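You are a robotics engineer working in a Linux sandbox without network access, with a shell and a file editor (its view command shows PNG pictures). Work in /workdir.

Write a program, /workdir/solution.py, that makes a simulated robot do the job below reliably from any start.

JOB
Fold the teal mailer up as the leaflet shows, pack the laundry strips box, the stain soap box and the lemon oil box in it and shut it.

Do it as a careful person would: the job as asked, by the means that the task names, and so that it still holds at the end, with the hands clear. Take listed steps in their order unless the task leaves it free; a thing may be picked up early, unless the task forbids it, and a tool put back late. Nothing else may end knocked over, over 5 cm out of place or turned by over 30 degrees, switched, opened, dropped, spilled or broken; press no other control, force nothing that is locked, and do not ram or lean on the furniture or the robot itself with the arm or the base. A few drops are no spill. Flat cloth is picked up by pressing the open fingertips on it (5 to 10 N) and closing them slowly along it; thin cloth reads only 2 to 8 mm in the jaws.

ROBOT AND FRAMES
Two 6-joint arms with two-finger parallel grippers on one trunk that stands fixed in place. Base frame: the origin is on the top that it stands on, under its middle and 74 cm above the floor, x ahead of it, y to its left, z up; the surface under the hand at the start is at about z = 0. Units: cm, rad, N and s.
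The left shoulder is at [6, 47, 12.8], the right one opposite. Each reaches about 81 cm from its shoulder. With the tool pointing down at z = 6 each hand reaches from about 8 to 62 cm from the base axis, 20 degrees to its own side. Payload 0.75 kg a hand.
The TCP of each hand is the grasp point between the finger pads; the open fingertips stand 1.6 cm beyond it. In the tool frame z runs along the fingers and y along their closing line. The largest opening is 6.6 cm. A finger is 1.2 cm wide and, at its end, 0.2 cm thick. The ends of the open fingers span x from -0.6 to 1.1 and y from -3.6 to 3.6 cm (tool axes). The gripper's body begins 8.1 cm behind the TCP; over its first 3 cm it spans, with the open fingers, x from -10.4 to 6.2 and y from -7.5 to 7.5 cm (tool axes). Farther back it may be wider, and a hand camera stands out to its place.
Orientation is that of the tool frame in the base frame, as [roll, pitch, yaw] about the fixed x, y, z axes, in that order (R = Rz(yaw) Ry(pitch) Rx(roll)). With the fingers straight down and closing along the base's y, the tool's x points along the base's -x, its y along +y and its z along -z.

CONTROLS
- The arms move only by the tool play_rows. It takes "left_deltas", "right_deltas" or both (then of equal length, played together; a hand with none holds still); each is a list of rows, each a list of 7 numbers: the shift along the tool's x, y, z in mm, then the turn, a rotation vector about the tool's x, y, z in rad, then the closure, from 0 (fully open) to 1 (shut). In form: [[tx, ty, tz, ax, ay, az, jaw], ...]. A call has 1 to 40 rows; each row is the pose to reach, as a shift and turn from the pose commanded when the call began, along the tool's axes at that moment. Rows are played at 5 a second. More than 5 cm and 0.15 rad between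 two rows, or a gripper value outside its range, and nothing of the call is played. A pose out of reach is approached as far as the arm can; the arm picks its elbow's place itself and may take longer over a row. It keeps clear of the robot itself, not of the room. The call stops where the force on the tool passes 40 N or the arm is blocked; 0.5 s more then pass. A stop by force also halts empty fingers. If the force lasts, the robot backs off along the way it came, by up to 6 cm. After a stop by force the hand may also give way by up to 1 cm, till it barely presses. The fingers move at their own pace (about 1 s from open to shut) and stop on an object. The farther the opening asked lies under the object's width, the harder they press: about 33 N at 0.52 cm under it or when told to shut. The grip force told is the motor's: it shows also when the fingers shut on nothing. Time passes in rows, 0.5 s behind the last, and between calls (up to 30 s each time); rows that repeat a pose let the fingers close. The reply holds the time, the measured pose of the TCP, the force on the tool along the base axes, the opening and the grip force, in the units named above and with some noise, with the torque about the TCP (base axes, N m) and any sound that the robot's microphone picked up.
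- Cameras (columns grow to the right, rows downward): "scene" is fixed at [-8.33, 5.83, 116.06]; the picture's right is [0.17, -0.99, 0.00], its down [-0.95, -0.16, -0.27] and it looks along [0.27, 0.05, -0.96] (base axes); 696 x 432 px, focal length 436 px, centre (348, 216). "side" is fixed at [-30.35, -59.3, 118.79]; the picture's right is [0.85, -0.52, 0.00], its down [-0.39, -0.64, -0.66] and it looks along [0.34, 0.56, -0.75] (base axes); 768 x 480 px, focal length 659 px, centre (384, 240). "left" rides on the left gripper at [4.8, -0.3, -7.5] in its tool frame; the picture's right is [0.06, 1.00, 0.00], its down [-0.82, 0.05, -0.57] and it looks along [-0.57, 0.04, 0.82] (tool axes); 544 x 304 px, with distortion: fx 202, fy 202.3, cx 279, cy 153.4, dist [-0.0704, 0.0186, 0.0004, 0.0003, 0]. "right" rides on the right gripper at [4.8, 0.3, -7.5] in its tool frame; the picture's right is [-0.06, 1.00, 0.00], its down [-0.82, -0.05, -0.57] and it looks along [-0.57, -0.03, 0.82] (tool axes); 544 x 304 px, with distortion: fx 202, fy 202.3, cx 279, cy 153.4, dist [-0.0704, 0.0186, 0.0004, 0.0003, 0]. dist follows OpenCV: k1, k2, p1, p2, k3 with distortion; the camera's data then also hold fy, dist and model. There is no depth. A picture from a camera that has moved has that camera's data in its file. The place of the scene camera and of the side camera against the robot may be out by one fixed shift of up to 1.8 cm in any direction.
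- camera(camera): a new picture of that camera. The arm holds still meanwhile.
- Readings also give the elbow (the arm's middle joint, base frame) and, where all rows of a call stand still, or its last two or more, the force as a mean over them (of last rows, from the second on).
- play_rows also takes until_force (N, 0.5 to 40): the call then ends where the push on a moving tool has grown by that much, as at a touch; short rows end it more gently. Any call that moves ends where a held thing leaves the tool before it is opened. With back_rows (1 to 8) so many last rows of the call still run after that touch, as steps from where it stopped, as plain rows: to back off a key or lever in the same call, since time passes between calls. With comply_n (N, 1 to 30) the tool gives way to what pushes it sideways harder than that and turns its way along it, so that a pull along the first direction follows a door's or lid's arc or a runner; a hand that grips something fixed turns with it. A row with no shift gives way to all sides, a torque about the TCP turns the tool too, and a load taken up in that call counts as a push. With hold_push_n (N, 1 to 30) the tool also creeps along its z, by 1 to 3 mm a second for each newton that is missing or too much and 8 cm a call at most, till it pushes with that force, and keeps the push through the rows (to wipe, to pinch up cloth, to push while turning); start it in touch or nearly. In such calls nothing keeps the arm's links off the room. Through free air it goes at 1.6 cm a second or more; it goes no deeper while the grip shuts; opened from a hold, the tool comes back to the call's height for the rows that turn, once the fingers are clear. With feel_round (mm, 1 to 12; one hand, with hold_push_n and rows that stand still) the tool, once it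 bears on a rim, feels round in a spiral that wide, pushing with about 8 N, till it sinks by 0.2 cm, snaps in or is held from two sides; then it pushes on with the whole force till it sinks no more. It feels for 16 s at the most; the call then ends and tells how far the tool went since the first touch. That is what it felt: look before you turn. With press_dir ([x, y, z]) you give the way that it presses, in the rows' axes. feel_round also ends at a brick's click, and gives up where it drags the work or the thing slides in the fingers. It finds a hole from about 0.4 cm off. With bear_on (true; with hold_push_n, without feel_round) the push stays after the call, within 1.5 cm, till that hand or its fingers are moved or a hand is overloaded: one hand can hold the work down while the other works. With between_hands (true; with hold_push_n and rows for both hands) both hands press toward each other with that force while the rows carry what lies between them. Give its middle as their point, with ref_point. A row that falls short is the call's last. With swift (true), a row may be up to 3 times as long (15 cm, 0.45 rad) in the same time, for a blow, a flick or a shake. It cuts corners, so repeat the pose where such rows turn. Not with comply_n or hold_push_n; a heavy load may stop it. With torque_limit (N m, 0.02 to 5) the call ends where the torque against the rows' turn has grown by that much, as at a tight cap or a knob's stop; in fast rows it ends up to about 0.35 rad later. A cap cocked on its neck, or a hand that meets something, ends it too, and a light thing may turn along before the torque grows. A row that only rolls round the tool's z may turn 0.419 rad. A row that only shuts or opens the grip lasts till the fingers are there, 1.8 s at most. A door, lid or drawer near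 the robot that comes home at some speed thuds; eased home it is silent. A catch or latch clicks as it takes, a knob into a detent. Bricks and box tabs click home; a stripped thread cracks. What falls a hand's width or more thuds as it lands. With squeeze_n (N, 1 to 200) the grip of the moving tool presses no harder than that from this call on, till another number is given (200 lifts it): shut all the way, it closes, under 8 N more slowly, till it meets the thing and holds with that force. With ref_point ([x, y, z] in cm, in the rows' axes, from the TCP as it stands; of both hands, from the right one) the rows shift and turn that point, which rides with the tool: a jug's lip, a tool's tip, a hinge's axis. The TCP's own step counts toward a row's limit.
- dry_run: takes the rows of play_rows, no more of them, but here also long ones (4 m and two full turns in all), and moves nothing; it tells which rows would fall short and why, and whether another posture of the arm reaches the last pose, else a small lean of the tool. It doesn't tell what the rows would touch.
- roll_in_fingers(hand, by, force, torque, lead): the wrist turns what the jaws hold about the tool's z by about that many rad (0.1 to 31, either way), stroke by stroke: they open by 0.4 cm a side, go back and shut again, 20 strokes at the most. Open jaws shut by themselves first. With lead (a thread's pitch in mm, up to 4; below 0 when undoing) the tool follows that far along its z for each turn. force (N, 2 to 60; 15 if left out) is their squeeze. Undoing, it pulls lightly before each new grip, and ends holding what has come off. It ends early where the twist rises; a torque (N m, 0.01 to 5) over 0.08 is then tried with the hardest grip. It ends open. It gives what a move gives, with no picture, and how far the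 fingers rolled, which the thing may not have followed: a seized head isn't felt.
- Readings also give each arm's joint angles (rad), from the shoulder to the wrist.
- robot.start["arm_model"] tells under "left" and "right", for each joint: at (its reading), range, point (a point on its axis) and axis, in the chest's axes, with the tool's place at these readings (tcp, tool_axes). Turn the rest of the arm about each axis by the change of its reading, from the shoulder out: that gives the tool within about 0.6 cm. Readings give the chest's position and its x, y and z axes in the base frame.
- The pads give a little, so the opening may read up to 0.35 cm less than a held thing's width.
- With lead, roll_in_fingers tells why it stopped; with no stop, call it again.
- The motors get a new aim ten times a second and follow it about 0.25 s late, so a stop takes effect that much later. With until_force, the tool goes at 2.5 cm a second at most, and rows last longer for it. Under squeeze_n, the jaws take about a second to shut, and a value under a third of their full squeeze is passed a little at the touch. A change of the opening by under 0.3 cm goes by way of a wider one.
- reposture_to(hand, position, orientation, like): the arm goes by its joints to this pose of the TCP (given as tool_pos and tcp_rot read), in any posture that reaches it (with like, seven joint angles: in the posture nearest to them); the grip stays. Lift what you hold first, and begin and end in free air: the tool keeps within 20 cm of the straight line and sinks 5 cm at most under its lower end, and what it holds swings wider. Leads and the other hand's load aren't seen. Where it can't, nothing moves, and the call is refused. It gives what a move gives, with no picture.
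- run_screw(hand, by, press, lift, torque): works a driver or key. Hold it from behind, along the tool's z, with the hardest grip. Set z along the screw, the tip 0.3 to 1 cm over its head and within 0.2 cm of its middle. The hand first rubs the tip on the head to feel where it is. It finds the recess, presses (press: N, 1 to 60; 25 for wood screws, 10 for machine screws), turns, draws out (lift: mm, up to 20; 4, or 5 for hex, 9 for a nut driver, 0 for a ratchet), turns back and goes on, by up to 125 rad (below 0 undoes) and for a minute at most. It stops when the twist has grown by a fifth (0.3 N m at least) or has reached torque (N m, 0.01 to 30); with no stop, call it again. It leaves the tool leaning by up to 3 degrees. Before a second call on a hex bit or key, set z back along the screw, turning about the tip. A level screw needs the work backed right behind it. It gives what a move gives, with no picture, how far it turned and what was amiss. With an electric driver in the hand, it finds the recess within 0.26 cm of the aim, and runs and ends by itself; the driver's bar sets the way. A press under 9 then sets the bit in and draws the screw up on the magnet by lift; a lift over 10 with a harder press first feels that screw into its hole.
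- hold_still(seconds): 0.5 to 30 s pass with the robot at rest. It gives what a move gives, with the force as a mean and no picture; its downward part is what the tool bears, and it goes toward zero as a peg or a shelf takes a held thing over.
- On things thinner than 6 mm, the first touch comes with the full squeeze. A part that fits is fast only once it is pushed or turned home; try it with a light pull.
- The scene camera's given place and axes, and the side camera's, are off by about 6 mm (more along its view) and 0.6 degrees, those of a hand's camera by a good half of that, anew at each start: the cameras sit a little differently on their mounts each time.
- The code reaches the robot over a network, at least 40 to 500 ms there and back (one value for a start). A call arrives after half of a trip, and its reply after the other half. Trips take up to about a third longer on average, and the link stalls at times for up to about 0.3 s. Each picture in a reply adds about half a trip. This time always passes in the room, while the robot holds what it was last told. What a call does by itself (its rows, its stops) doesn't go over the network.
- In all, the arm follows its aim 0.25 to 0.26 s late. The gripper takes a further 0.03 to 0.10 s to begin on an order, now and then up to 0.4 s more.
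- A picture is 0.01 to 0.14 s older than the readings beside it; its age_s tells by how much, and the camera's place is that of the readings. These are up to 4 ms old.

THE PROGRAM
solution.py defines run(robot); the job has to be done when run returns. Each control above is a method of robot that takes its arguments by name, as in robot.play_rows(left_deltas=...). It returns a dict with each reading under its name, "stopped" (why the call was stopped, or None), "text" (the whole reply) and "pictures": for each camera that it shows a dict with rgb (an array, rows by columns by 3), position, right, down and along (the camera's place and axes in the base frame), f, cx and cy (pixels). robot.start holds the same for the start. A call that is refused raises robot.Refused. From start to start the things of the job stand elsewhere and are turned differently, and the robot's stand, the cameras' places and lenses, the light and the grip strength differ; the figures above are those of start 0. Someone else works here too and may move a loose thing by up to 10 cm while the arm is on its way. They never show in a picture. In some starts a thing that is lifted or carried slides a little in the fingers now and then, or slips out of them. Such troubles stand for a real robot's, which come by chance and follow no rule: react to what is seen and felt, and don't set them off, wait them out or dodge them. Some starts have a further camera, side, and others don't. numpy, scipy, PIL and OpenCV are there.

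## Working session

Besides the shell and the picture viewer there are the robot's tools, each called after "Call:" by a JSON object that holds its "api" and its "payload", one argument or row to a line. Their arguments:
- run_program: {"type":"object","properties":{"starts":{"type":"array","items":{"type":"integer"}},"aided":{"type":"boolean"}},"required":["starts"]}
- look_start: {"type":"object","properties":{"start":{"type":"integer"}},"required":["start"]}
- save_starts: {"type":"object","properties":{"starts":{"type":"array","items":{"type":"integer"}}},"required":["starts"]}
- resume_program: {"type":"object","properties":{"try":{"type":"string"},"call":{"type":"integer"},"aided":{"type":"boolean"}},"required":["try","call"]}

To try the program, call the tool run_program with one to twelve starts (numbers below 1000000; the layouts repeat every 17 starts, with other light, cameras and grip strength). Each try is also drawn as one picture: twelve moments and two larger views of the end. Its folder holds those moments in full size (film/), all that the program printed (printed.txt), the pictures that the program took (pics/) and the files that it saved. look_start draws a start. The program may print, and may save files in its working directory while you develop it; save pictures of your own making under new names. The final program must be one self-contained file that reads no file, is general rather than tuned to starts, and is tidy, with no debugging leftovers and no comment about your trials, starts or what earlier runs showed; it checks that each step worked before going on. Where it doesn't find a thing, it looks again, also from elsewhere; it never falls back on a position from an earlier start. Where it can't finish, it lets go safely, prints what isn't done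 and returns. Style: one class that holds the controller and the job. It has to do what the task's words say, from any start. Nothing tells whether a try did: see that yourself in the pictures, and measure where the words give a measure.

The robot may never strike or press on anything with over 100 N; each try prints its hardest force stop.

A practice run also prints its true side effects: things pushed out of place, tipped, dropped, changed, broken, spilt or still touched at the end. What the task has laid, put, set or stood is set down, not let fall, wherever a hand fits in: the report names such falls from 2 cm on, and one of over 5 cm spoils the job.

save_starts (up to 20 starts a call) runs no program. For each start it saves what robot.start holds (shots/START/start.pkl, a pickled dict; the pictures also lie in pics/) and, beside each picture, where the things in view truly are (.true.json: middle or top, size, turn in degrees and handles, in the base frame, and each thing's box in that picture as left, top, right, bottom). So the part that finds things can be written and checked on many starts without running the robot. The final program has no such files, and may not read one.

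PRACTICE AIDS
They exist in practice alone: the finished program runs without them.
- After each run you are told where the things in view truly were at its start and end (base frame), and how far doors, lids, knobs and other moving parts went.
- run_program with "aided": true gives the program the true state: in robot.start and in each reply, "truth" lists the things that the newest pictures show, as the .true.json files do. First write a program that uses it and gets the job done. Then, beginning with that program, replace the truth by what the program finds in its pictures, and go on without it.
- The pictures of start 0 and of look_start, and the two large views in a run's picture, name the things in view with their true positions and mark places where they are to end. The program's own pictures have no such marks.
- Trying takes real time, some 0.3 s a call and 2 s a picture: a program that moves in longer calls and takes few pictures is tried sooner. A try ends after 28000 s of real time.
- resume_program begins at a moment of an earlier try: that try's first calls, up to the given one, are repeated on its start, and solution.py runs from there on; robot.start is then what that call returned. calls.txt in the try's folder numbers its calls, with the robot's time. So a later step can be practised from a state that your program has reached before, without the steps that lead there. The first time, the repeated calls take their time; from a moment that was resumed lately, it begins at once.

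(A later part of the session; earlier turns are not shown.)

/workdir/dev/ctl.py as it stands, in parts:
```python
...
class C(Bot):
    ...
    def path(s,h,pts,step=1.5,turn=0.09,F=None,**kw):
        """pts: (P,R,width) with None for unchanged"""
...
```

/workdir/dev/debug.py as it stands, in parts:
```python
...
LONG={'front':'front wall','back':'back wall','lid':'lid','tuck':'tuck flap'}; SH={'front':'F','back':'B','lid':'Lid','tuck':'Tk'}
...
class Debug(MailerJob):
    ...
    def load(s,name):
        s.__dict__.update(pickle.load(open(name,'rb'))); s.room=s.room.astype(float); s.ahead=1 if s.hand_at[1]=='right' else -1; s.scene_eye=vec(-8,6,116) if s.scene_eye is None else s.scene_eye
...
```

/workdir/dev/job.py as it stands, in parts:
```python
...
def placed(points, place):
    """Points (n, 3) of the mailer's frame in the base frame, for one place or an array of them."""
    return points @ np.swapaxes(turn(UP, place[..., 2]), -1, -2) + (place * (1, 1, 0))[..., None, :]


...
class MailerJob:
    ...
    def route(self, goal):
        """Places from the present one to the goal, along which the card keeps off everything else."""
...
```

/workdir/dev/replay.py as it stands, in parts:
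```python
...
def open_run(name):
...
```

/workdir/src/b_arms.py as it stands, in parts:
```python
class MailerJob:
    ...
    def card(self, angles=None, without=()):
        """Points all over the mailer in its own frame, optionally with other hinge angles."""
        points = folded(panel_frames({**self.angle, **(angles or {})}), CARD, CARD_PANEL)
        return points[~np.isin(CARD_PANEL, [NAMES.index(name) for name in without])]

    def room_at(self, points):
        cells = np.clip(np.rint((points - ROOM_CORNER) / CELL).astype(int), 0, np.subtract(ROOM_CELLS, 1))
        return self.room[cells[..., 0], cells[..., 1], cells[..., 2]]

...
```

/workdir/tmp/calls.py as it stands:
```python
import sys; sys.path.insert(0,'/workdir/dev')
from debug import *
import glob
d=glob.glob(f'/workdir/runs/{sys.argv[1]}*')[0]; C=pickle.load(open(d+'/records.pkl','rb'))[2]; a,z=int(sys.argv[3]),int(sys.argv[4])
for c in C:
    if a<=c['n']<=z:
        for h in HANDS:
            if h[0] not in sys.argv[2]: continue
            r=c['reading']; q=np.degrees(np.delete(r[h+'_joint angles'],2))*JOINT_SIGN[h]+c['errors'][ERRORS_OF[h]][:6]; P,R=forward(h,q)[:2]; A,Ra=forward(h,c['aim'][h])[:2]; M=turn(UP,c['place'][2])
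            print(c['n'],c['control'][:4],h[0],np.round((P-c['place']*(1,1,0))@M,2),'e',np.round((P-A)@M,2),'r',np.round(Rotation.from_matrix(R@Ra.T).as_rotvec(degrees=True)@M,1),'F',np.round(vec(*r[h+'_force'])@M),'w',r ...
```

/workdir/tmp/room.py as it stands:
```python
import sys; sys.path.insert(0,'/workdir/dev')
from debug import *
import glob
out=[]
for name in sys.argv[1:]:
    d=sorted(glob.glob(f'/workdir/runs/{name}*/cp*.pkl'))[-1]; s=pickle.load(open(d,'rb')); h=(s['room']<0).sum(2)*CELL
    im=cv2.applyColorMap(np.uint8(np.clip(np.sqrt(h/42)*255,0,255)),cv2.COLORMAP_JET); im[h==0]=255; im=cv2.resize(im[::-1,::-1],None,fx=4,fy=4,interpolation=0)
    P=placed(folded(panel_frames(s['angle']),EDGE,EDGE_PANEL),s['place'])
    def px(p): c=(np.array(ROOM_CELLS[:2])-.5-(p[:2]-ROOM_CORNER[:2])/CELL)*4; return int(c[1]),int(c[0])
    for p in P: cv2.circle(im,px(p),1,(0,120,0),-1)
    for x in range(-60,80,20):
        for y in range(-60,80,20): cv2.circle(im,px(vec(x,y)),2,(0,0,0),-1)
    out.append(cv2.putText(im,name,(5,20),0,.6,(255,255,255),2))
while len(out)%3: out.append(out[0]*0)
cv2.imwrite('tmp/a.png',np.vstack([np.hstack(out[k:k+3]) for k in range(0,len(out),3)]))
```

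```bash
cd /workdir; cat $(ls -d runs/* | tail -1)/log.txt
```

```text
135 look 22.4,20.0,-109 off 0.5,-0.3,-0 
135 == 3 raise the front wall  cpu 0
135   plan [ 26.  15. -90.] c1.0 left#4/8 m3.0 r1.1 right#59/120 m1.1 r1.1
139   tight transit left -0.7
142  glance 22.3,20.0,-109 off 0.6,-0.3,-0 
145    hold l [ 2.5  -8.28  3.8 ] [ 0.    0.46 -0.89] w 0.19 F [0. 2. 4.]
156 look 26.0,15.0,-90 off 0.5,-0.3,-0 
156    slid [  22.37   19.96 -108.71] -> [ 25.97  14.96 -89.65]
156   plan stay c1.0 left#4/8 m2.9 r1.1 right#59/120 m1.1 r1.1
166  glance 25.9,15.0,-90 off 0.6,-0.3,-0 
170    hold r [7.  2.5 0.3] [-0.5  -0.   -0.87] w 0.0 F [2. 2. 8.]
171   STOP play_rows stopped in row 33 (left hand): the force on the tool passed its limit at 40 N (the readings are from after the []
171 Starting the step afresh: stopped in row 33 (left hand): the force on the tool passed its limit at 40 N (the readings are from after the stop); the commanded pose is now the measured one
182 look 28.9,14.7,-100 off 0.5,-0.3,-0 F=79/77 eRF=-10/-12 eLF=-12/-12
182   plan stay c0.8 left#5/8 m3.5 r1.2 right#94/120 m0.8 r0.8
189  glance 28.9,14.6,-99 off 0.5,-0.2,-1 
193    hold r [7.  2.5 0.3] [-0.32 -0.38 -0.87] w 0.04 F [ 4.  7. 12.]
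206 look 29.6,14.6,-101 off 0.5,-0.3,-0 F=87/86 eRF=-36/-36 eLF=-37/-36
206 == 4 fold in the right back ear  cpu 10
206   plan stay c0.9 right#0/2 m1.9 r0.9 left#0/6 m3.8 r1.3
213  glance 29.8,14.6,-101 off 0.3,-0.3,-0 
216    hold l [-7.   -6.62  4.24] [ 0.34  0.05 -0.94] w 0.2 F [ 1. -1. 10.]
231 look 29.9,14.8,-99 off 0.5,-0.3,-1 eRB=77/76
231 == 5 fold in the right front ear  cpu 12
231   plan [  33.5   15.  -105. ] c1.0 right#0/2 m1.6 r1.2 left#0/6 m3.8 r1.4
236  glance 29.9,14.8,-99 off 0.5,-0.3,-1 
239    hold l [-2.5  -6.63  4.24] [ 0.34  0.05 -0.94] w 0.21 F [ 1. -0.  6.]
248 look 33.4,15.0,-105 off 0.5,-0.3,-1 
248    slid [ 29.9   14.8  -99.24] -> [  33.41   15.   -105.23]
248   plan stay c1.0 right#0/2 m1.6 r1.2 left#0/6 m3.8 r1.4
255  glance 33.5,14.9,-105 off 0.4,-0.2,-1 
258    hold l [-7.   -7.25  4.16] [ 0.34  0.2  -0.92] w 0.19 F [ 3. -2.  7.]
273 look 33.7,15.4,-103 off 0.4,-0.4,0 F=79/79 eRF=83/79
273 == 6 fold in the left back ear  cpu 16
273   plan [ 43.5  -2.5 -90. ] c1.0 left#0/2 m1.8 r1.3 right#0/6 m3.8 r1.5
279  glance 33.7,15.3,-103 off 0.4,-0.3,-0 
282    hold l [-2.5  -7.15  4.18] [ 0.34  0.17 -0.92] w 0.18 F [ 0. -1.  2.]
292 look 43.4,-2.5,-90 off 0.3,-0.4,0 eLF=-31/-29
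292    slid [  33.65   15.37 -103.04] -> [ 43.37  -2.51 -90.05]
292   plan stay c1.0 left#0/2 m1.8 r1.3 right#0/6 m3.8 r1.4
299  glance 43.5,-2.5,-90 off 0.2,-0.4,-0 
302    hold r [ 7.   -7.14  4.18] [-0.34  0.17 -0.92] w 0.19 F [-1. -1. 13.]
317 look 43.5,-2.6,-91 off 0.3,-0.4,-0 eLB=79/78
317 == 7 fold in the left front ear  cpu 20
317   plan stay c0.9 left#0/2 m1.8 r1.8 right#0/6 m3.8 r1.4
324  glance 43.6,-2.6,-90 off 0.2,-0.4,-1 
327    hold r [ 7.   -7.25  4.16] [-0.34  0.2  -0.92] w 0.2 F [3. 4. 5.]
342 look 43.4,-2.9,-91 off 0.4,-0.3,-0 eLF=77/76
342 == 8 fold the right side wall  cpu 22
342   plan [ 41.   0. -75.] c0.6 right#0/1 m0.6 r0.6 left#0/4 m1.0 r1.0
347  glance 43.5,-2.9,-91 off 0.3,-0.3,-0 
350    hold r [ 2.5  -7.2   4.17] [-0.34  0.18 -0.92] w 0.19 F [-0.  0.  3.]
359 look 40.9,-0.0,-75 off 0.3,-0.3,-1 
359    slid [ 43.44  -2.87 -90.81] -> [ 40.86  -0.   -75.39]
359   plan stay c0.6 right#0/1 m0.6 r0.6 left#0/4 m1.0 r1.0
366  glance 41.0,0.0,-75 off 0.2,-0.3,-1 
369    hold l [-10.1    2.93   4.29] [-0.    0.72 -0.69] w 0.2 F [ 0.  0. 10.]
372  glance 41.3,0.1,-74 off -0.0,-0.2,-0 B=88/86 eLB=79/88
372   CHEAT eLB 79->88
397 look 40.5,-0.4,-74 off 0.4,-0.3,0 B=51/50 Ro=53/51 Rt=40/36 Ri=61/66 eLB=79/78
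397   plan stay c0.7 right#0/1 m0.7 r0.7 left#0/4 m1.0 r1.0
404  glance 40.5,-0.3,-74 off 0.4,-0.4,0 
407    hold l [-10.1    2.93   4.29] [-0.    0.72 -0.69] w 0.19 F [-0.  0. 10.]
410  glance 40.8,-0.2,-73 off 0.3,-0.2,-0 B=87/88 eLB=81/88
415   STOP play_rows stopped in row 9 (right hand): the force on the tool passed its limit at 48 N (the readings are from after the []
415 Starting the step afresh: stopped in row 9 (right hand): the force on the tool passed its limit at 48 N (the readings are from after the stop); the commanded pose is now the measured one
432 look 41.6,0.4,-70 off 0.3,-0.3,-0 F=87/86 B=52/50 eLB=79/78
432   plan stay c0.8 right#0/1 m0.8 r0.8 left#0/4 m1.0 r1.0
439  glance 41.6,0.5,-70 off 0.3,-0.4,0 
442    hold l [-10.1    2.93   4.29] [-0.    0.72 -0.69] w 0.21 F [0. 0. 9.]
445  glance 41.9,0.7,-68 off 0.0,-0.3,-1 B=88/88 Ri=60/66 eLB=81/88
450   STOP play_rows stopped in row 11 (right hand): the force on the tool passed its limit at 47 N (the readings are from after th []
450 Starting the step afresh: stopped in row 11 (right hand): the force on the tool passed its limit at 47 N (the readings are from after the stop); the commanded pose is now the measured one
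467 look 42.9,1.5,-65 off 0.3,-0.3,-1 B=51/50 Rt=77/36 Ri=21/66 eLB=79/78
467   CHEAT Rt 77->36
467   CHEAT Ri 21->66
467 Stopped, since it did not take in 3 tries. Not done: fold the right side wall; fold the left side wall; pack the laundry strips box; pack the stain soap box; pack the lemon oil box
467 cpu 38
```

```bash
cd /workdir; python3 tmp/calls.py 058 lr 367 386; python3 - <<'EOF'
import pickle,sys
sys.path.insert(0,'/workdir/dev')
from debug import *
R=pickle.load(open('/workdir/runs/058_start2/records.pkl','rb'))
for r in R[0]:
    t=r['truth'].get('small black board'); print(r['ns'][-1],t and (t['centre'],t['yaw']),end='; ')
EOF
grep -n "def roll2" -A45 dev/ops.py; grep -n "^def " dev/ops.py
```

```text
367 play l [-10.06   7.1    5.49] e [ 0.04 -0.01 -0.02] r [ 0.3  0.1 -0.3] F [0. 0. 2.] w 3.45 g 0.0  
367 play r [26.34 -1.42  8.95] e [-0.05  0.05  0.03] r [-0.1  0.  -0.4] F [ 0.  3. -2.] w 0.0 g 22.8  
368 play l [-10.1    7.07   5.31] e [-0.   -0.04 -0.2 ] r [ 0.2  0.1 -0.3] F [-2. -0.  4.] w 0.19 g 33.2  
368 play r [26.34 -1.41  9.04] e [-0.05  0.06  0.11] r [ 0.   0.  -0.4] F [ 0.  4. -1.] w 0.0 g 22.8  
369 play l [-10.19   3.13   4.47] e [-0.09  0.2   0.18] r [-0.1  0.4 -0.4] F [-0.  0. 10.] w 0.2 g 33.0  
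369 play r [26.34 -1.41  9.12] e [-0.05  0.07  0.2 ] r [ 0.1  0.  -0.4] F [ 0.  2. -1.] w 0.0 g 22.2  
373 play l [-11.07   3.08   4.37] e [-0.17  0.23  0.09] r [ 0.3  0.8 -0.5] F [5. 3. 3.] w 0.19 g 32.6  
373 play r [26.3  -2.51  9.12] e [-0.05  0.07  0.2 ] r [ 0.1  0.  -0.4] F [ 0.  3. -1.] w 0.0 g 22.6  
374 play l [-11.14   3.13   4.33] e [-0.24  0.28  0.05] r [ 0.2  0.6 -0.5] F [2. 1. 3.] w 0.19 g 32.9  
374 play r [22.76 -1.28  3.9 ] e [ 0.35  0.02 -0.02] r [ 0.   0.1 -0.4] F [ 2.  4. -2.] w 0.0 g 22.1  
375 play l [-10.24   3.12   4.36] e [-0.24  0.27  0.07] r [0.  0.2 0.3] F [-6. -2. 10.] w 0.19 g 33.5  
375 play r [22.67 -1.28  3.99] e [0.26 0.02 0.06] r [ 0.   0.1 -0.3] F [ 2.  5. -2.] w 0.0 g 22.3  
376 play l [-10.15   3.15   4.36] e [-0.15  0.31  0.07] r [ 0.1 -0.1  0.6] F [-4. -1.  8.] w 0.19 g 33.5  
376 play r [ 8.64 -0.62  6.89] e [-1.41  0.68  5.06] r [ 0.9  8.5 -0.7] F [ 4. -2.  4.] w 4.68 g 0.1  
377 play l [-10.06   3.13   4.43] e [-0.06  0.29  0.14] r [ 0.1 -0.1  0.4] F [-1. -0.  7.] w 0.19 g 33.1  
377 play r [ 9.85 -1.07  2.46] e [-0.19  0.23  0.64] r [0.8 0.6 0.6] F [-5.  6.  2.] w 0.83 g 26.5  
378 play l [-10.02   3.04   4.34] e [-0.02  0.19  0.05] r [0.1 0.  0.2] F [-1. -0.  7.] w 0.19 g 33.0  
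378 play r [ 9.82 -1.17  2.47] e [-0.22  0.13  0.65] r [0.8 0.5 0.7] F [-3.  3.  0.] w 0.87 g 8.2  
379 play l [-10.02   3.04   4.34] e [-0.02  0.19  0.05] r [0.1 0.  0.2] F [-3. -0.  7.] w 0.19 g 32.7  
379 play r [ 9.91 -1.3   1.25] e [-0.13  0.    0.02] r [ 0.2 -0.1  0.3] F [-1.  2. 16.] w 0.89 g 9.2  
380 play l [-10.02   3.04   4.34] e [-0.02  0.19  0.05] r [0.1 0.  0.2] F [-2. -0.  6.] w 0.19 g 32.7  
380 play r [ 9.96 -1.25  0.95] e [-0.08  0.05  0.13] r [0.2 0.  0.2] F [-1.  1. 16.] w 0.89 g 9.7  
381 play l [-9.96  3.05  4.39] e [0.04 0.2  0.1 ] r [ 0.1 -0.1  0.3] F [-3. -1.  8.] w 0.19 g 32.9  
381 play r [10.84 -1.26  0.65] e [ 0.79  0.04 -0.17] r [-0.3 -0.8 -0.4] F [ 4. -6. 20.] w 2.92 g 0.1  
382 repo l [-9.96  3.05  4.39] e [0.04 0.2  0.1 ] r [ 0.1 -0.1  0.3] F [-3. -1.  9.] w 0.19 g 32.4  
382 repo r [10.92 -1.23  0.67] e [0.09 0.03 0.02] r [ 0.1 -0.3  0.1] F [ 1. -1.  6.] w 3.02 g 0.0  
383 play l [-9.7   2.66  4.41] e [ 0.3  -0.19  0.12] r [ 0.2  0.2 -0.7] F [-1.  1.  5.] w 0.19 g 32.9  
383 play r [10.76 -4.55  8.28] e [ 0.06  0.05 -0.13] r [-0.2 -0.1 -0.3] F [-3.  4. -1.] w 3.02 g 0.1  
384 repo l [-9.69  2.62  4.39] e [ 0.01 -0.03 -0.02] r [-0.   0.1  0.2] F [-4. -0.  1.] w 0.19 g 33.4  
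384 repo r [10.78 -4.56  8.38] e [ 0.07  0.04 -0.04] r [-0.1 -0.  -0.4] F [-2.  5. -0.] w 3.02 g 0.1  
385 play l [-9.7   2.62  4.34] e [-0.   -0.04 -0.07] r [-0.   0.1  0.2] F [-4. -1.  1.] w 0.19 g 33.0  
385 play r [10.78 -4.56  8.38] e [ 0.07  0.04 -0.04] r [-0.1 -0.  -0.4] F [-3.  5. -1.] w 3.02 g 0.0  
386 play l [-9.66  2.7   4.42] e [0.04 0.04 0.01] r [ 0.3  0.2 -0. ] F [-3.  0.  1.] w 3.15 g 0.0  
386 play r [10.85 -4.67  8.31] e [ 0.14 -0.06 -0.11] r [-0.2 -0.1 -0.3] F [-3.  5. -1.] w 3.02 g 0.0  
135 None; 142 None; 156 None; 166 None; 182 None; 189 None; 206 None; 213 None; 231 None; 236 None; 248 None; 255 None; 273 None; 279 None; 292 None; 299 None; 317 None; 324 None; 342 None; 347 None; 359 None; 366 None; 372 None; 397 None; 404 None; 410 None; 432 None; 439 None; 445 None; 467 None; 151:def roll2(b,s,v=-1,slant=20,d2=4.0,cams=('side',)):
152-    h=HAND[s]; k='R' if s>0 else 'L'; pl=Plane(b,h,(s*10.33,v),(-s,0),slant,(0,-1,0)); o0=b.ang[k+'o']; H=A(0,.15); E0=42
153-    Q=lambda o:H+7.76*dirv(o)-1.7*dirv(max(o,E0+24))+nout(o)*0.35
154-    p1=[pl.pose(Q(o),E0,0) for o in np.linspace(o0-4,76,10)]; P,R,_=p1[0]; pre=[(P-pl.e*3+UP*5,R,0),(P-pl.e*2.5,R,0)]
155-    Q1=A(-0.25,6.15); p2=[pl.pose(Q(76),E0,w,1) for w in(1,2,3)]+[pl.pose(Q(76)+(Q1-Q(76))*t,E0,3+2.3*t,1) for t in(.33,.66,1)]; p3=[]
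156-    for T in np.linspace(60,180,25):
157-        P2=chain(90,T,d2,np.interp(T,[60,140,180],[6,20,90]))+nout(90+T)*0.17; P1=A(-0.2,min(6.15,P2[1])); d=P2-P1
158-        p3.append(pl.pose(P1,deg(np.arctan2(d[0],d[1])),np.linalg.norm(d),1))
159-    b.begin(h,pre+p1+p2+p3,0); b.path(h,pre[1:]); cams=cams+(h,)
160-    for seg in(p1,p2[:3],p2[3:],p3[:7],p3[7:13],p3[13:19],p3[19:]): b.path(h,seg); b.ts(h); b.look('sw',cams)
161-    b.jaws(h,0); b.log(b.last[h+'_grip_width']); b.look('shut',cams)
162-def slanted(p,sl,side):
163-    """turn a pose about its closing line so that the fingers point toward 'side'"""
164-    P,R=p[:2]; return (P,R@rv([0,rad(sl)*np.sign(R[:,0]@side),0]))+tuple(p[2:])
165-def roll3(b,s,v=-1.3,slant=25,cams=('side',)):
166-    h=HAND[s]; k='R' if s>0 else 'L'; pl=Plane(b,h,(s*10.33,v),(-s,0),0,(0,-1,0)); o0=b.ang[k+'o']; H=A(0,.15); V=b.M[:,1]
167-    def st(o,T,r1,d2):
168-        P2=chain(o,T,d2,np.interp(T,[60,140,180],[3,15,90]))+nout(o+T)*0.17; P1=H+r1*dirv(o)+nout(o)*0.2
169-        if P2[0]>0: P1[1]=min(P1[1],P2[1])
170-        d=P2-P1; E=deg(np.arctan2(d[0],d[1])); return slanted(pl.pose(P1,E,np.linalg.norm(d),1),np.interp(E,[30,65],[0,slant]),V)
171-    p1=[st(o,102,5.9,4.4) for o in np.linspace(o0,90,13)]; p2=[st(90,T,5.9,4.4) for T in np.linspace(102,180,21)[1:]]
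172-    P,R,w=p1[0]; pre=[(P-R[:,2]*6+UP*2,R,w),(P-R[:,2]*4.5,R,w)]
173-    b.begin(h,pre+p1+p2,w); b.path(h,pre[1:]); cams=cams+(h,)
174-    for seg in(p1[:1],p1[1:7],p1[7:],p2[:6],p2[6:11],p2[11:16],p2[16:]): b.path(h,seg); b.ts(h); b.look('sw',cams)
175-    b.jaws(h,0); b.log(b.last[h+'_grip_width']); b.look('shut',cams)
176-class Held:
177-    def __init__(x,b,h,s,f): x.b,x.h,x.s,x.f=b,h,s,f; x.P,x.R=b.aim[h]; x.o=b.W(s*10.4,0,0); x.ax=b.M[:,1]*s
178-    def tilt(x,a): T=rv(x.ax*rad(a)); x.b.to(x.h,x.o+T@(x.P-x.o),T@x.R,F=A(0,0,-x.f),turn=0.04)
179-    def move(x,c,yaw):
180-        b=x.b; T=Rz(rad(yaw))@b.M.T; x.P,x.R=A(*c,0)+T@(x.P-b.c),T@x.R; b.to(x.h,x.P,x.R); type(b.r).__name__=='Fake' and b.r.place(c,yaw)
181-    def __call__(x): b,h=x.b,x.h; b.to(h,x.P,x.R); b.jaws(h,3); b.to(h,x.P-x.R[:,2]*8); b.park(h)
182-def roll4(b,s,held,v=-1.3,slant=25,cams=('side',),tilt=12,o0=24):
183-    h=HAND[s]; pl=Plane(b,h,(s*10.33,v),(-s,0),0,(0,-1,0)); H=A(0,.15); V=b.M[:,1]; E0=40; p1=[]
184-    for o in np.linspace(o0,88,16):
185-        l=np.interp(o,[15,45,88],[2.6,2.8,4.2]); T=np.interp(o,[15,40],[0,10]); th=o+T
186-        Q=chain(o,T,6.7)-l*dirv(max(th,E0+24))+nout(max(th,E0+24))*0.25; p1.append(pl.pose(Q,E0,np.interp(o,[45,88],[0,5.5]),-1))
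187-    def st(T):
188-        d2=np.interp(T,[30,100,125,150],[2.5,3.8,3.8,5.7]); P2=chain(90,T,d2,np.interp(T,[12,110,150,165,180],[6,104,100,85,65]))+nout(90+T)*0.17; P1=A(-0.2,min(5.9,P2[1])); d=P2-P1
189-        E=max(E0,deg(np.arctan2(d[0],d[1]))); w=max(np.linalg.norm(d),np.interp(T,[12,50,51],[5.5,5.5,0])); return slanted(pl.pose(P2,E,w,-1),np.interp(E,[40,65],[0,slant]),V)
190-    p2=[st(T) for T in np.linspace(12,180,29)]
191-    P,R,_=p1[0]; pre=[(P-pl.e*4+UP*5,R,0),(P-pl.e*3.5,R,0),(P,R,0)]
192-    b.begin(h,pre+p1+p2,0); held.tilt(tilt); b.look('tilt',cams+(h,)); b.path(h,pre[1:]); held.tilt(0); cams=cams+(h,); b.look('under',cams)
193-    for seg in(p1[:8],p1[8:],p2[:6],p2[6:14],p2[14:19],p2[19:24],p2[24:]): b.path(h,seg); b.ts(h); b.look('sw',cams)
194-    b.jaws(h,0,squeeze_n=8); b.log(b.last[h+'_grip_width']); b.look('shut',cams); b.by(h,-UP*0.6,F=A(0,0,-12),step=0.2); b.ts(h); b.look('drag',cams); b.jaws(h,3,squeeze_n=200); b.by(h,UP*0.6)
195-
196-def holdwall(b,s,to=None,v=-1.3,slant=25,f=6,z=3.8):
2:def dirv(a): return A(-np.cos(rad(a)),np.sin(rad(a)))
3:def nout(a): return A(-np.sin(rad(a)),-np.cos(rad(a)))
14:def ang(b,n): return b.ang[n]
15:def enter(b,pl,H,th,Lp=6.9,depth=2.8):
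20:def swept(b,h,pts):
22:def hold(b,s,u,v,avoid,f=10):
37:def leave(b,h,d=9):
39:def ear(b,s,k,th,top=150,r=4.2,hh=3.2,e00=0):
50:def carry(b,h,c,yaw,th,u=0,r=4.6):
55:def edge(b,h,H,d,Lp,slant=0,t0=2.6,top=55,cl=1.3,f=12):
66:def chain(o,T,r,t=None):
69:def sidewall(b,s,r=4.0):
81:def holdat(b,h,P,R,f=10):
83:def backwall(b,tops=(140,152,162,170,176)):
93:def frontwall(b,tops=(140,155,165,174)):
102:def flatten(b,h='left',tops=(130,145,158,168,177),r=4.8,u=0,slant=20):
110:def holdF(b,h,u,a,slant=20,f=8,r=4.3):
116:def holdear(b,s,a=91,f=6,lean=35):
124:def roll(b,s,r=4.0,v=-0.5,slant=25,cams=('side',)):
136:def crease(b,s,v=-0.5,slant=25):
145:def raise_(b,s,v=-0.5,slant=20):
151:def roll2(b,s,v=-1,slant=20,d2=4.0,cams=('side',)):
162:def slanted(p,sl,side):
165:def roll3(b,s,v=-1.3,slant=25,cams=('side',)):
182:def roll4(b,s,held,v=-1.3,slant=25,cams=('side',),tilt=12,o0=24):
196:def holdwall(b,s,to=None,v=-1.3,slant=25,f=6,z=3.8):
217:def holdlid(b,s,L):
220:def wing(b,s,L,cams=('side',)):
225:def tuck(b,h,L,top,xx,cams=('side',)):
230:def twist(b,s,top=135,pitch=40,r=3.3,u=5.8,f=4,cams=('side',)):
238:def wing2(b,s,cams=('side',),d=6):
244:def corner(b,L,T,xx,a=3.2,c=3.2,w=None,rot=0):
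248:def shut(b,h,xx=(-1,30),cams=('side',),T1=114):
```

View /workdir/runs/058_start2/film.png

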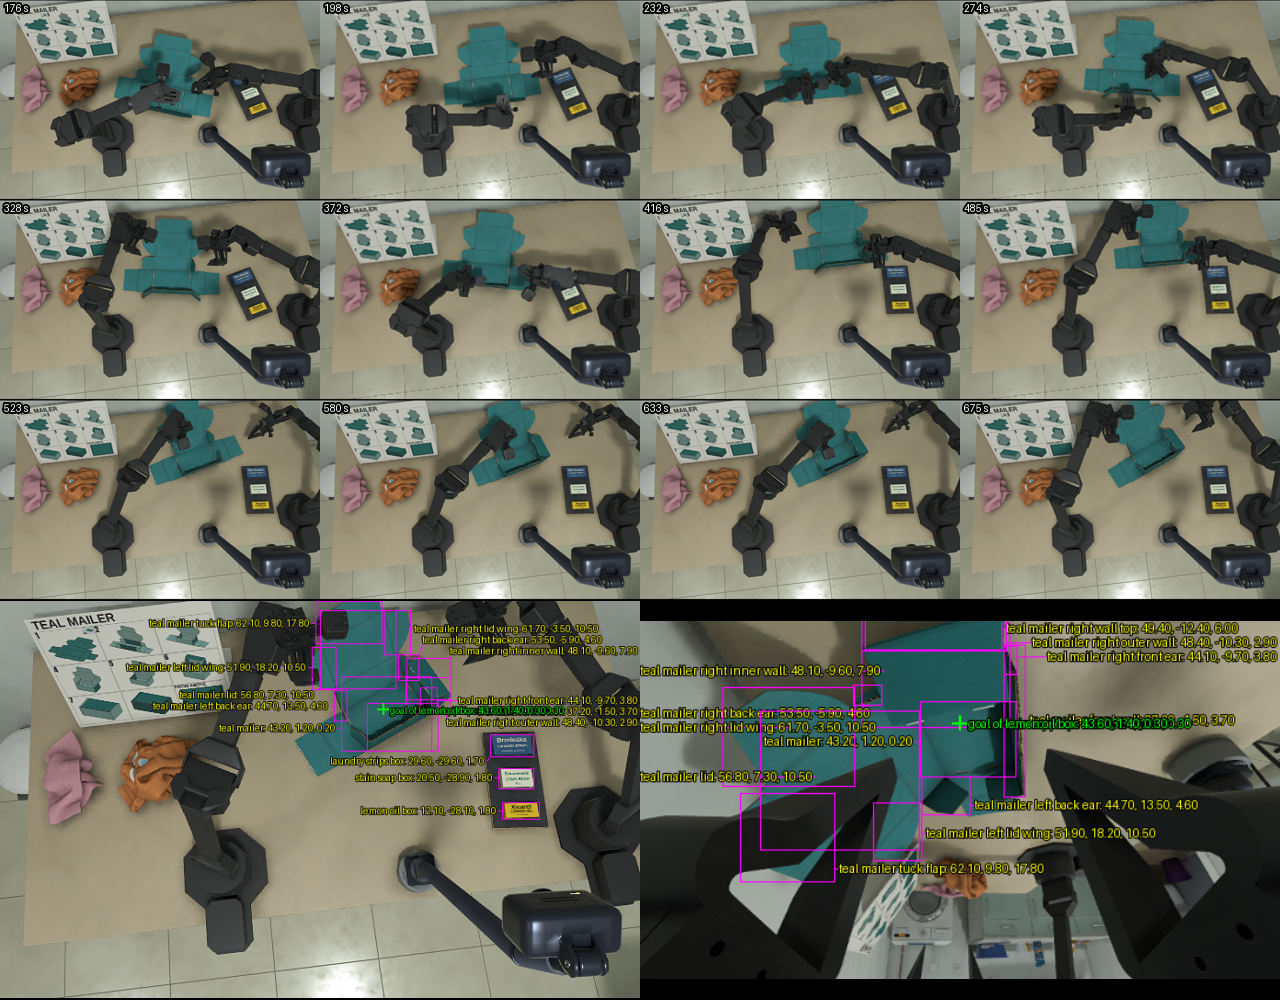

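```bash
cd /workdir; grep -l -i "click" runs/*/log.txt runs/*/printed.txt 2>/dev/null; python3 - <<'EOF'
import pickle,sys
sys.path.insert(0,'/workdir/dev')
from debug import *
R=pickle.load(open('/workdir/runs/058_start2/records.pkl','rb'))
last=None
for r in R[0]:
    t=r['truth'].get('laundry strips box')
    if t and (t['centre'],t['yaw'])!=last: print(r['ns'][-1],t['centre'],t['yaw']); last=(t['centre'],t['yaw'])
print([k for k in R[2][-1]['reading']])
EOF
python3 tmp/calls.py 058 l 279 288; python3 tmp/room.py 058
```

```text
runs/041_start2/log.txt
runs/042_start2/log.txt
runs/043_start2/log.txt
135 [27.7, -22.1, 1.7] -76.0
292 [29.6, -29.6, 1.7] -95.0
['stopped', 'time_s', 'left_tool_pos', 'left_tcp_rot', 'left_force', 'left_mean force', 'left_wrist_torque', 'left_grip_width', 'left_gripper_force', 'left_joint angles', 'left_elbow', 'right_tool_pos', 'right_tcp_rot', 'right_force', 'right_mean force', 'right_wrist_torque', 'right_grip_width', 'right_gripper_force', 'right_joint angles', 'right_elbow', "right joints allow a turn about the tool's z of", 'chest position', 'chest axes', 'stops so far', 'truth']
280 play l [-2.6  -7.18  4.16] e [-0.1  -0.03 -0.02] r [-0.1  0.3  0.3] F [0. 1. 2.] w 3.2 g 0.0  
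281 play l [-2.56 -7.11  4.14] e [-0.06  0.03 -0.05] r [0.3 0.1 0. ] F [0. 1. 3.] w 0.18 g 33.4  
282 play l [-2.56 -7.11  4.14] e [-0.06  0.03 -0.05] r [0.3 0.1 0. ] F [1. 1. 2.] w 0.18 g 32.9  
283 play l [14.31  5.85  4.13] e [-0.03 -0.14 -0.05] r [ 0.2  0.2 -0. ] F [-4. -3. -0.] w 0.18 g 33.4  
284 play l [-2.53 -7.25  4.09] e [-0.03 -0.11 -0.09] r [0.2 0.1 0. ] F [-4. -3. -0.] w 0.18 g 33.5  
285 play l [-2.46 -7.25  4.07] e [ 0.04 -0.1  -0.11] r [0.  0.2 0.1] F [-4. -2.  0.] w 3.16 g 0.2  
286 play l [-5.33 -8.44 12.04] e [-0.1   0.08 -0.03] r [0.2 0.3 0. ] F [ 4.  3. -0.] w 3.16 g 0.0  
287 repo l [-14.39   2.72  21.19] e [-0.1   0.14  0.03] r [ 0.3 -0.   0.1] F [-4. -4. -2.] w 3.16 g 0.1  
288 play l [-14.29   2.62  21.07] e [ 0.    0.03 -0.09] r [-0.1 -0.1 -0.1] F [-4. -5. -3.] w 6.58 g 0.0  
```

```bash
cd /workdir; grep -i -B14 -A4 "click" runs/042_start2/log.txt | cut -c1-230 | head -70; cat tmp/room.py
```

```text
2 start M [31.8, 12.1] -90.0  Li=99 Lt=80 Lo=90 B=90 eRF=84 eLF=90 eRB=90 eLB=90 F=88
   3 heard click, click
8 free M [31.8, 12.1] -90.0  eRF=69
16 moved M [32.0, 17.1] -89.0  eRB=81
17 holdwall l uvz [-10.1   -1.66   3.69] err [-0.22 -0.18 -0.11] r [-0.2  0.1 -0.4] F [ 0.  1. -0.] w 0.83
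22 tilt M [31.9, 17.3] -88.0 8 Ro=23
import sys; sys.path.insert(0,'/workdir/dev')
from debug import *
import glob
out=[]
for name in sys.argv[1:]:
    d=sorted(glob.glob(f'/workdir/runs/{name}*/cp*.pkl'))[-1]; s=pickle.load(open(d,'rb')); h=(s['room']<0).sum(2)*CELL
    im=cv2.applyColorMap(np.uint8(np.clip(np.sqrt(h/42)*255,0,255)),cv2.COLORMAP_JET); im[h==0]=255; im=cv2.resize(im[::-1,::-1],None,fx=4,fy=4,interpolation=0)
    P=placed(folded(panel_frames(s['angle']),EDGE,EDGE_PANEL),s['place'])
    def px(p): c=(np.array(ROOM_CELLS[:2])-.5-(p[:2]-ROOM_CORNER[:2])/CELL)*4; return int(c[1]),int(c[0])
    for p in P: cv2.circle(im,px(p),1,(0,120,0),-1)
    for x in range(-60,80,20):
        for y in range(-60,80,20): cv2.circle(im,px(vec(x,y)),2,(0,0,0),-1)
    out.append(cv2.putText(im,name,(5,20),0,.6,(255,255,255),2))
while len(out)%3: out.append(out[0]*0)
cv2.imwrite('tmp/a.png',np.vstack([np.hstack(out[k:k+3]) for k in range(0,len(out),3)]))
```

View /workdir/tmp/a.png

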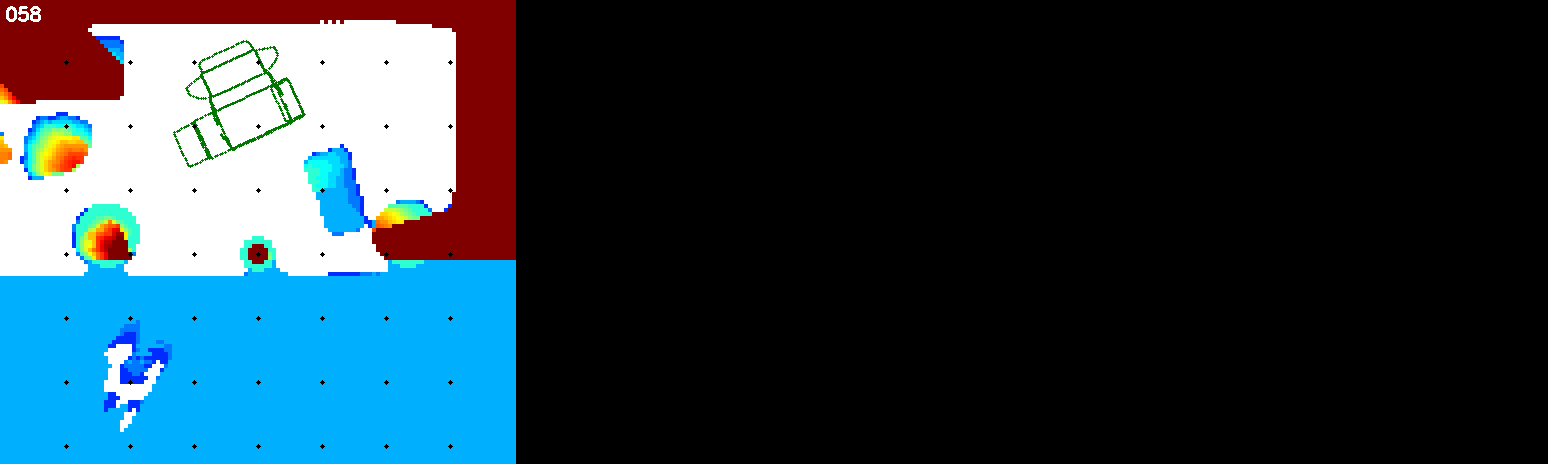

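```bash
cd /workdir; cat > tmp/t.py <<'EOF'
import sys; sys.path.insert(0,'/workdir/dev')
from replay import *
b=open_run('058'); b.load(b.dir+'/cp06.pkl')
for k in range(5):
    r=b.route(vec(43.5,-2.5,-90)); print(len(r),r[len(r)//2],np.round(b.room_at(placed(b.card(),r)).min(-1),1))
EOF
python3 tmp/t.py; cat runs/041_start2/log.txt | cut -c1-200 | tail -32; tail -22 runs/043_start2/log.txt | cut -c1-200
```

```text
16 [ 39.47   6.33 -93.9 ] [5.  4.4 3.1 2.9 1.9 1.1 0.6 0.6 0.6 0.6 1.1 1.9 1.9 2.2 2.9 3.1]
17 [ 41.09   8.79 -94.33] [5.  4.4 4.4 3.9 3.3 3.9 3.9 2.9 2.9 2.2 3.1 2.9 2.2 3.1 2.9 3.1 3.1]
17 [ 41.54   8.59 -88.21] [5.  4.4 3.9 3.1 2.2 2.2 2.9 3.9 4.4 4.4 4.4 4.4 4.4 3.1 3.1 3.1 3.1]
17 [ 39.52   8.2  -91.02] [5.  4.5 4.4 4.4 3.9 2.9 2.9 2.2 2.2 1.9 1.9 2.9 2.2 2.9 2.9 3.1 3.1]
17 [ 41.17   8.99 -94.3 ] [5.  4.4 4.4 3.3 3.1 2.2 2.9 2.9 2.9 2.2 3.1 2.9 3.3 3.1 2.9 3.1 3.1]
2 start M [31.8, 12.1] -90.0  Li=99 Lt=80 Lo=90 B=90 eRF=84 eLF=90 eRB=90 F=88
   3 heard click, click
7 free M [31.8, 12.1] -90.0  eRF=69 eRB=81 eLB=90
15 moved M [31.9, 22.0] -91.0  
16 holdwall l uvz [-10.05  -1.52   3.72] err [-0.07 -0.15 -0.08] r [-0.1 -0.1 -0.4] F [1. 2. 3.] w 0.82
Traceback (most recent call last):
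  File "solution.py", line 6, in run
    try: exp.go(b)
         ~~~~~~^^^
  File "/workdir/dev/exp.py", line 5, in go
    held=holdwall(b,-1,(32,22,-90)); roll4(b,1,held)
                                     ~~~~~^^^^^^^^^^
  File "/workdir/dev/ops.py", line 190, in roll4
    b.begin(h,pre+p1+p2,0); held.tilt(tilt); b.look('tilt',cams+(h,)); b.path(h,pre[1:]); held.tilt(0); cams=cams+(h,); b.look('under',cams)
    ~~~~~~~^^^^^^^^^^^^^^^
  File "/workdir/dev/nav.py", line 82, in begin
    m,Q=s.track(h,s.dense(pts))
        ~~~~~~~^^^^^^^^^^^^^^^^
  File "/workdir/dev/nav.py", line 50, in track
    if Q[-1] is None: raise ValueError(f'{h} cannot reach {poses[len(Q)-1][0]}')
                      ^^^^^^^^^^^^^^^^^^^^^^^^^^^^^^^^^^^^^^^^^^^^^^^^^^^^^^^^^^
ValueError: right cannot reach [30.46 13.8   6.34]

42 under M [32.2, 17.3] -88.0 1 Rt=9 Ro=15 Ri=8
43  r uvz [17.12 -1.35  9.14] err [ 0.19  0.25 -0.  ] r [ 0.2 -0.1 -0.2] F [ 4. -2.  0.] w 1.1
45 sw M [32.2, 17.2] -88.0  Rt=8 Ro=51 eRF=82 eRB=87 F=84 Ri=7
46  r uvz [12.16 -1.33  8.46] err [0.16 0.26 0.15] r [ 0.1 -0.2 -0.6] F [ 5. -3.  2.] w 5.5
48 sw M [32.2, 17.2] -88.0  Rt=6 Ro=87 B=88 eRF=89 eRB=89 Lid=2 Ri=5
49  r uvz [10.02 -1.33  7.89] err [0.22 0.26 0.08] r [ 0.3 -0.3 -0.4] F [ 7. -4.  1.] w 5.47
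51 sw M [32.3, 17.2] -88.0  Rt=26 Ro=90 eRF=90 Lid=0 Ri=12
52  r uvz [ 8.24 -1.24  7.04] err [0.16 0.46 0.35] r [-0.   0.3 -0.5] F [ 6. -2.  2.] w 4.68
54 sw M [32.3, 17.3] -87.0  Rt=79 Ri=10
55  r uvz [ 8.24 -1.49  6.4 ] err [-0.03  0.35  1.07] r [ 0.5  1.  -0.2] F [ 5. -1. -1.] w 4.31
57 sw M [32.3, 17.3] -88.0  Rt=90 Ri=19
58  r uvz [ 8.53 -1.23  3.07] err [0.04 0.46 0.8 ] r [0.7 0.5 0. ] F [0. 1. 5.] w 3.71
60 sw M [32.3, 17.3] -88.0  Rt=94 Ri=54
61  r uvz [ 9.71 -1.31  2.85] err [-0.22  0.38  1.03] r [ 0.8  1.5 -0.8] F [-6.  2.  4.] w 1.33
63 sw M [32.3, 17.3] -88.0  Rt=70 Ri=110
0.91
66 shut M [32.3, 17.3] -88.0  
   67 heard click, click
67  r uvz [ 9.99 -1.28  1.42] err [0.06 0.42 0.19] r [ 0.7 -0.1  0.2] F [-2.  1. 16.] w 0.94
69 drag M [32.3, 17.2] -88.0  Rt=84 Lid=0 Ri=96
73 open M [32.4, 17.4] -88.0  Lid=-1
81 end M [32.2, 17.0] -88.0  Li=99
```

```bash
cd /workdir; cat > tmp/tr.py <<'EOF'
import sys; sys.path.insert(0,'/workdir/dev')
from debug import *
import glob
d=glob.glob(f'/workdir/runs/{sys.argv[1]}*')[0]; C=pickle.load(open(d+'/records.pkl','rb'))[2]; a,z=int(sys.argv[2]),int(sys.argv[3]); last={}
for c in C:
    if a<=c['n']<=z:
        T={t['name']:t for t in c['reading'].get('truth') or []}; out=[]
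        for k,l in LONG.items():
            t=T.get('teal mailer '+l)
            if t and abs(t['now']-last.get(k,0))>1: out.append(f"{SH[k]}={t['now']:.0f}"); last[k]=t['now']
        m=T.get('teal mailer'); print(c['n'],m and (m['centre'],m['yaw'],m['tilt']),*out)
EOF
python3 tmp/tr.py 058 367 386; grep -i -B12 -A3 "click" runs/040_start2/printed.txt runs/040_start2/log.txt 2>/dev/null| cut -c1-200 | head -5; tail -28 runs/040_start2/log.txt | cut -c1-200; sed -n 1,26p runs/043_start2/log.txt | cut -c1-200
```

```text
367 ([41.2, -0.3, 0.2], -76.0, 0) B=41 eLF=76 eLB=78
368 ([41.2, -0.2, 0.2], -75.0, 0) eLB=90
369 ([41.3, -0.1, 0.2], -74.0, 0) F=78 B=86 eLB=88
373 ([41.3, 0.2, 2.1], -73.0, 11) Lo=11 eLF=74
374 ([41.3, 0.2, 2.1], -73.0, 11) Ro=2
375 ([41.4, -0.1, 0.2], -73.0, 0) Ro=15 Rt=9 Ri=9 eRF=77 Lo=1
376 ([41.5, -0.1, 0.2], -73.0, 0) Ro=90 Rt=69 Ri=36 eRF=97 eRB=93
377 ([41.4, -0.2, 0.2], -74.0, 0) Rt=63 Ri=117 eRF=90 eRB=90
378 ([41.3, -0.2, 0.2], -74.0, 0) Rt=62 Ri=118
379 ([41.3, -0.3, 0.2], -74.0, 0) Rt=66 Ri=114
380 ([41.3, -0.3, 0.2], -74.0, 0)
381 ([41.4, -0.2, 0.2], -74.0, 0)
382 ([41.4, -0.2, 0.2], -74.0, 0)
383 ([41.0, -0.7, 0.2], -74.0, 0) Ro=68 Rt=38 Ri=70 eRF=86 eRB=87 eLB=87
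384 ([41.0, -0.7, 0.2], -74.0, 0)
385 ([41.0, -0.7, 0.2], -74.0, 0)
386 ([41.0, -0.7, 0.2], -74.0, 0) B=77 Ro=66 eRB=83 eLB=78
2 start M [32.1, 12.0] -91.0  Li=26 Lt=99 Lo=90 F=88 eRF=83 eLF=90 eRB=90 eLB=90 B=90
3  l uvz [-8.52 -1.18  2.46] err [0.08 0.12 0.19] r [ 0.5 -0.4  0.2] F [2. 2. 5.] w 3.84
5 sw M [32.1, 12.0] -91.0  Li=52
6  l uvz [-8.94 -1.23  1.97] err [0.1  0.07 0.02] r [ 0.1 -0.  -0. ] F [1. 1. 2.] w 2.98
8 sw M [32.1, 12.1] -91.0  Li=62
9  l uvz [-9.22 -1.23  2.03] err [0.2  0.07 0.24] r [ 0.2 -0.9  0.6] F [3. 1. 3.] w 2.19
11 sw M [32.1, 12.0] -91.0  Li=83 Lt=84 Lo=89
12  l uvz [-9.9  -1.22  2.14] err [0.15 0.08 0.31] r [ 0.4 -0.6 -0. ] F [1. 1. 5.] w 1.02
14 sw M [32.1, 12.0] -91.0  Li=109 Lt=69
0.82
17 shut M [32.1, 12.0] -91.0  Li=107 Lt=73
20 open M [32.1, 12.0] -91.0  Li=100 Lt=80
23 end M [31.8, 12.1] -90.0  
2 start M [31.8, 12.1] -90.0  Li=99 Lt=80 Lo=90 B=90 eRF=84 eLF=90 eRB=90 eLB=90 F=88
   3 heard click, click
6 open M [31.8, 12.1] -90.0  eRF=70 eRB=81 F=89
9 out M [31.8, 12.1] -90.0  
12 free M [31.8, 12.1] -90.0  
20 moved M [31.9, 17.1] -89.0  
21 holdwall l uvz [-10.14  -1.44   3.73] err [-0.27 -0.06 -0.07] r [ 0.2  0.2 -0.3] F [2. 2. 1.] w 0.82
24 ear r uvz [ 6.11 -4.96  3.4 ] err [0.27 0.91 0.04] r [ 0.2 -0.1 -0.4] F [ 9. -3. -1.] w 0.0
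25 ear M [31.4, 17.3] -91.0  eRF=166 F=88
29 ear r uvz [5.52 5.39 3.31] err [-0.33 -0.43 -0.04] r [ 0.1 -0.   0.5] F [ 7. -2.  1.] w 0.0
30 ear M [31.9, 17.4] -88.0  eRF=90 eRB=161
34 ears M [31.9, 17.4] -88.0  eRF=72 eRB=86
38 tilt M [32.0, 17.5] -88.0 12 
42 under M [32.2, 17.3] -88.0 1 Rt=9 Ro=15 Ri=8
43  r uvz [17.12 -1.35  9.14] err [ 0.19  0.25 -0.  ] r [ 0.2 -0.1 -0.2] F [ 4. -2.  0.] w 1.1
45 sw M [32.2, 17.2] -88.0  Rt=8 Ro=51 eRF=82 eRB=87 F=84 Ri=7
46  r uvz [12.16 -1.33  8.46] err [0.16 0.26 0.15] r [ 0.1 -0.2 -0.6] F [ 5. -3.  2.] w 5.5
48 sw M [32.2, 17.2] -88.0  Rt=6 Ro=87 B=88 eRF=89 eRB=89 Lid=2 Ri=5
49  r uvz [10.02 -1.33  7.89] err [0.22 0.26 0.08] r [ 0.3 -0.3 -0.4] F [ 7. -4.  1.] w 5.47
51 sw M [32.3, 17.2] -88.0  Rt=26 Ro=90 eRF=90 Lid=0 Ri=12
52  r uvz [ 8.24 -1.24  7.04] err [0.16 0.46 0.35] r [-0.   0.3 -0.5] F [ 6. -2.  2.] w 4.68
54 sw M [32.3, 17.3] -87.0  Rt=79 Ri=10
55  r uvz [ 8.24 -1.49  6.4 ] err [-0.03  0.35  1.07] r [ 0.5  1.  -0.2] F [ 5. -1. -1.] w 4.31
57 sw M [32.3, 17.3] -88.0  Rt=90 Ri=19
58  r uvz [ 8.53 -1.23  3.07] err [0.04 0.46 0.8 ] r [0.7 0.5 0. ] F [0. 1. 5.] w 3.71
60 sw M [32.3, 17.3] -88.0  Rt=94 Ri=54
```

```bash
cd /workdir; python3 tmp/tr.py 058 168 230 | cut -c1-120 | awk 'NF>7'; python3 tmp/calls.py 058 lr 170 171;  python3 tmp/calls.py 058 lr 193 195; python3 tmp/tr.py 058 255 345 | awk 'NF>7'
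```

```text
168 ([26.5, 14.8, 0.2], -90.0, 0) F=62 B=43
171 ([27.3, 14.2, 0.2], -91.0, 0) F=147 eRF=-30 eLF=-30
172 ([27.4, 14.2, 0.2], -91.0, 0) F=143 eRF=-23 eLF=-23
173 ([29.4, 14.5, 0.2], -100.0, 0) F=77 eRF=-12 eLF=-12
194 ([30.1, 14.3, 0.2], -101.0, 0) F=161 B=44 eRF=-74 eLF=-74
195 ([30.1, 14.3, 0.2], -101.0, 0) F=86 eRF=-36 eLF=-36
217 ([30.4, 14.5, 0.2], -99.0, 0) B=42 eRB=148
170 play l [ -0.02 -13.26   9.83] e [-0.01 -0.05 -0.22] r [ 0.   0.4 -0.3] F [ 1. -1.  0.] w 0.01 g 25.5  
170 play r [7.1  2.49 0.48] e [ 0.1  -0.01 -0.01] r [-0.3 -0.1 -0.2] F [-2.  2.  8.] w 0.0 g 23.1  
171 play l [ 0.89 -2.16  2.93] e [ 0.89 -0.5   1.98] r [ 1.  -2.3 -0.7] F [-3. -3.  7.] w 0.01 g 25.5  stopped in row 33 (left hand): the force
171 play r [7.53 2.78 0.41] e [ 0.53  0.28 -0.08] r [-0.4 -0.7 -0.2] F [ 1. -0.  3.] w 0.0 g 23.5  stopped in row 33 (left hand): the force
193 play l [ -0.17 -12.35  10.76] e [-0.02 -0.04 -0.24] r [-0.   0.4 -0.3] F [-1.  1.  1.] w 0.0 g 25.4  
193 play r [6.83 2.48 0.42] e [-0.17 -0.02 -0.02] r [-0.2  0.5 -0.1] F [-8.  2. 12.] w 0.04 g 25.8  
194 play l [ 0.58 -1.52  1.93] e [0.58 0.1  1.22] r [ 0.9 -1.4  0.2] F [-5. -7. 25.] w 0.0 g 25.4  
194 play r [7.22 2.87 0.43] e [ 0.22  0.37 -0.  ] r [-0.2 -0.2 -0.3] F [-1.  2. 10.] w 0.04 g 26.0  
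195 play l [ 0.1  -9.52  6.82] e [0.1  0.04 0.01] r [ 0.   0.3 -0.1] F [-0.  0. -3.] w 0.0 g 25.1  
195 play r [7.2  2.84 0.46] e [0.2  0.34 0.02] r [-0.3 -0.2 -0.4] F [ 2.  2. 11.] w 0.04 g 25.1  
256 ([33.9, 14.7, 0.2], -106.0, 0) F=86 B=42 eRF=-36 eLF=-36
258 ([33.8, 14.7, 0.2], -105.0, 0) F=79 eLF=-34
259 ([34.1, 15.1, 0.2], -103.0, 0) eRF=79 eRB=76 eLF=-31
283 ([43.6, -2.9, 0.2], -90.0, 1) B=43 eLF=-29
303 ([43.8, -3.0, 0.2], -91.0, 0) B=41 eLB=151
304 ([43.8, -3.0, 0.2], -91.0, 0) eLF=-30 eLB=78
328 ([43.8, -3.2, 0.2], -91.0, 0) F=78 eLF=76
```

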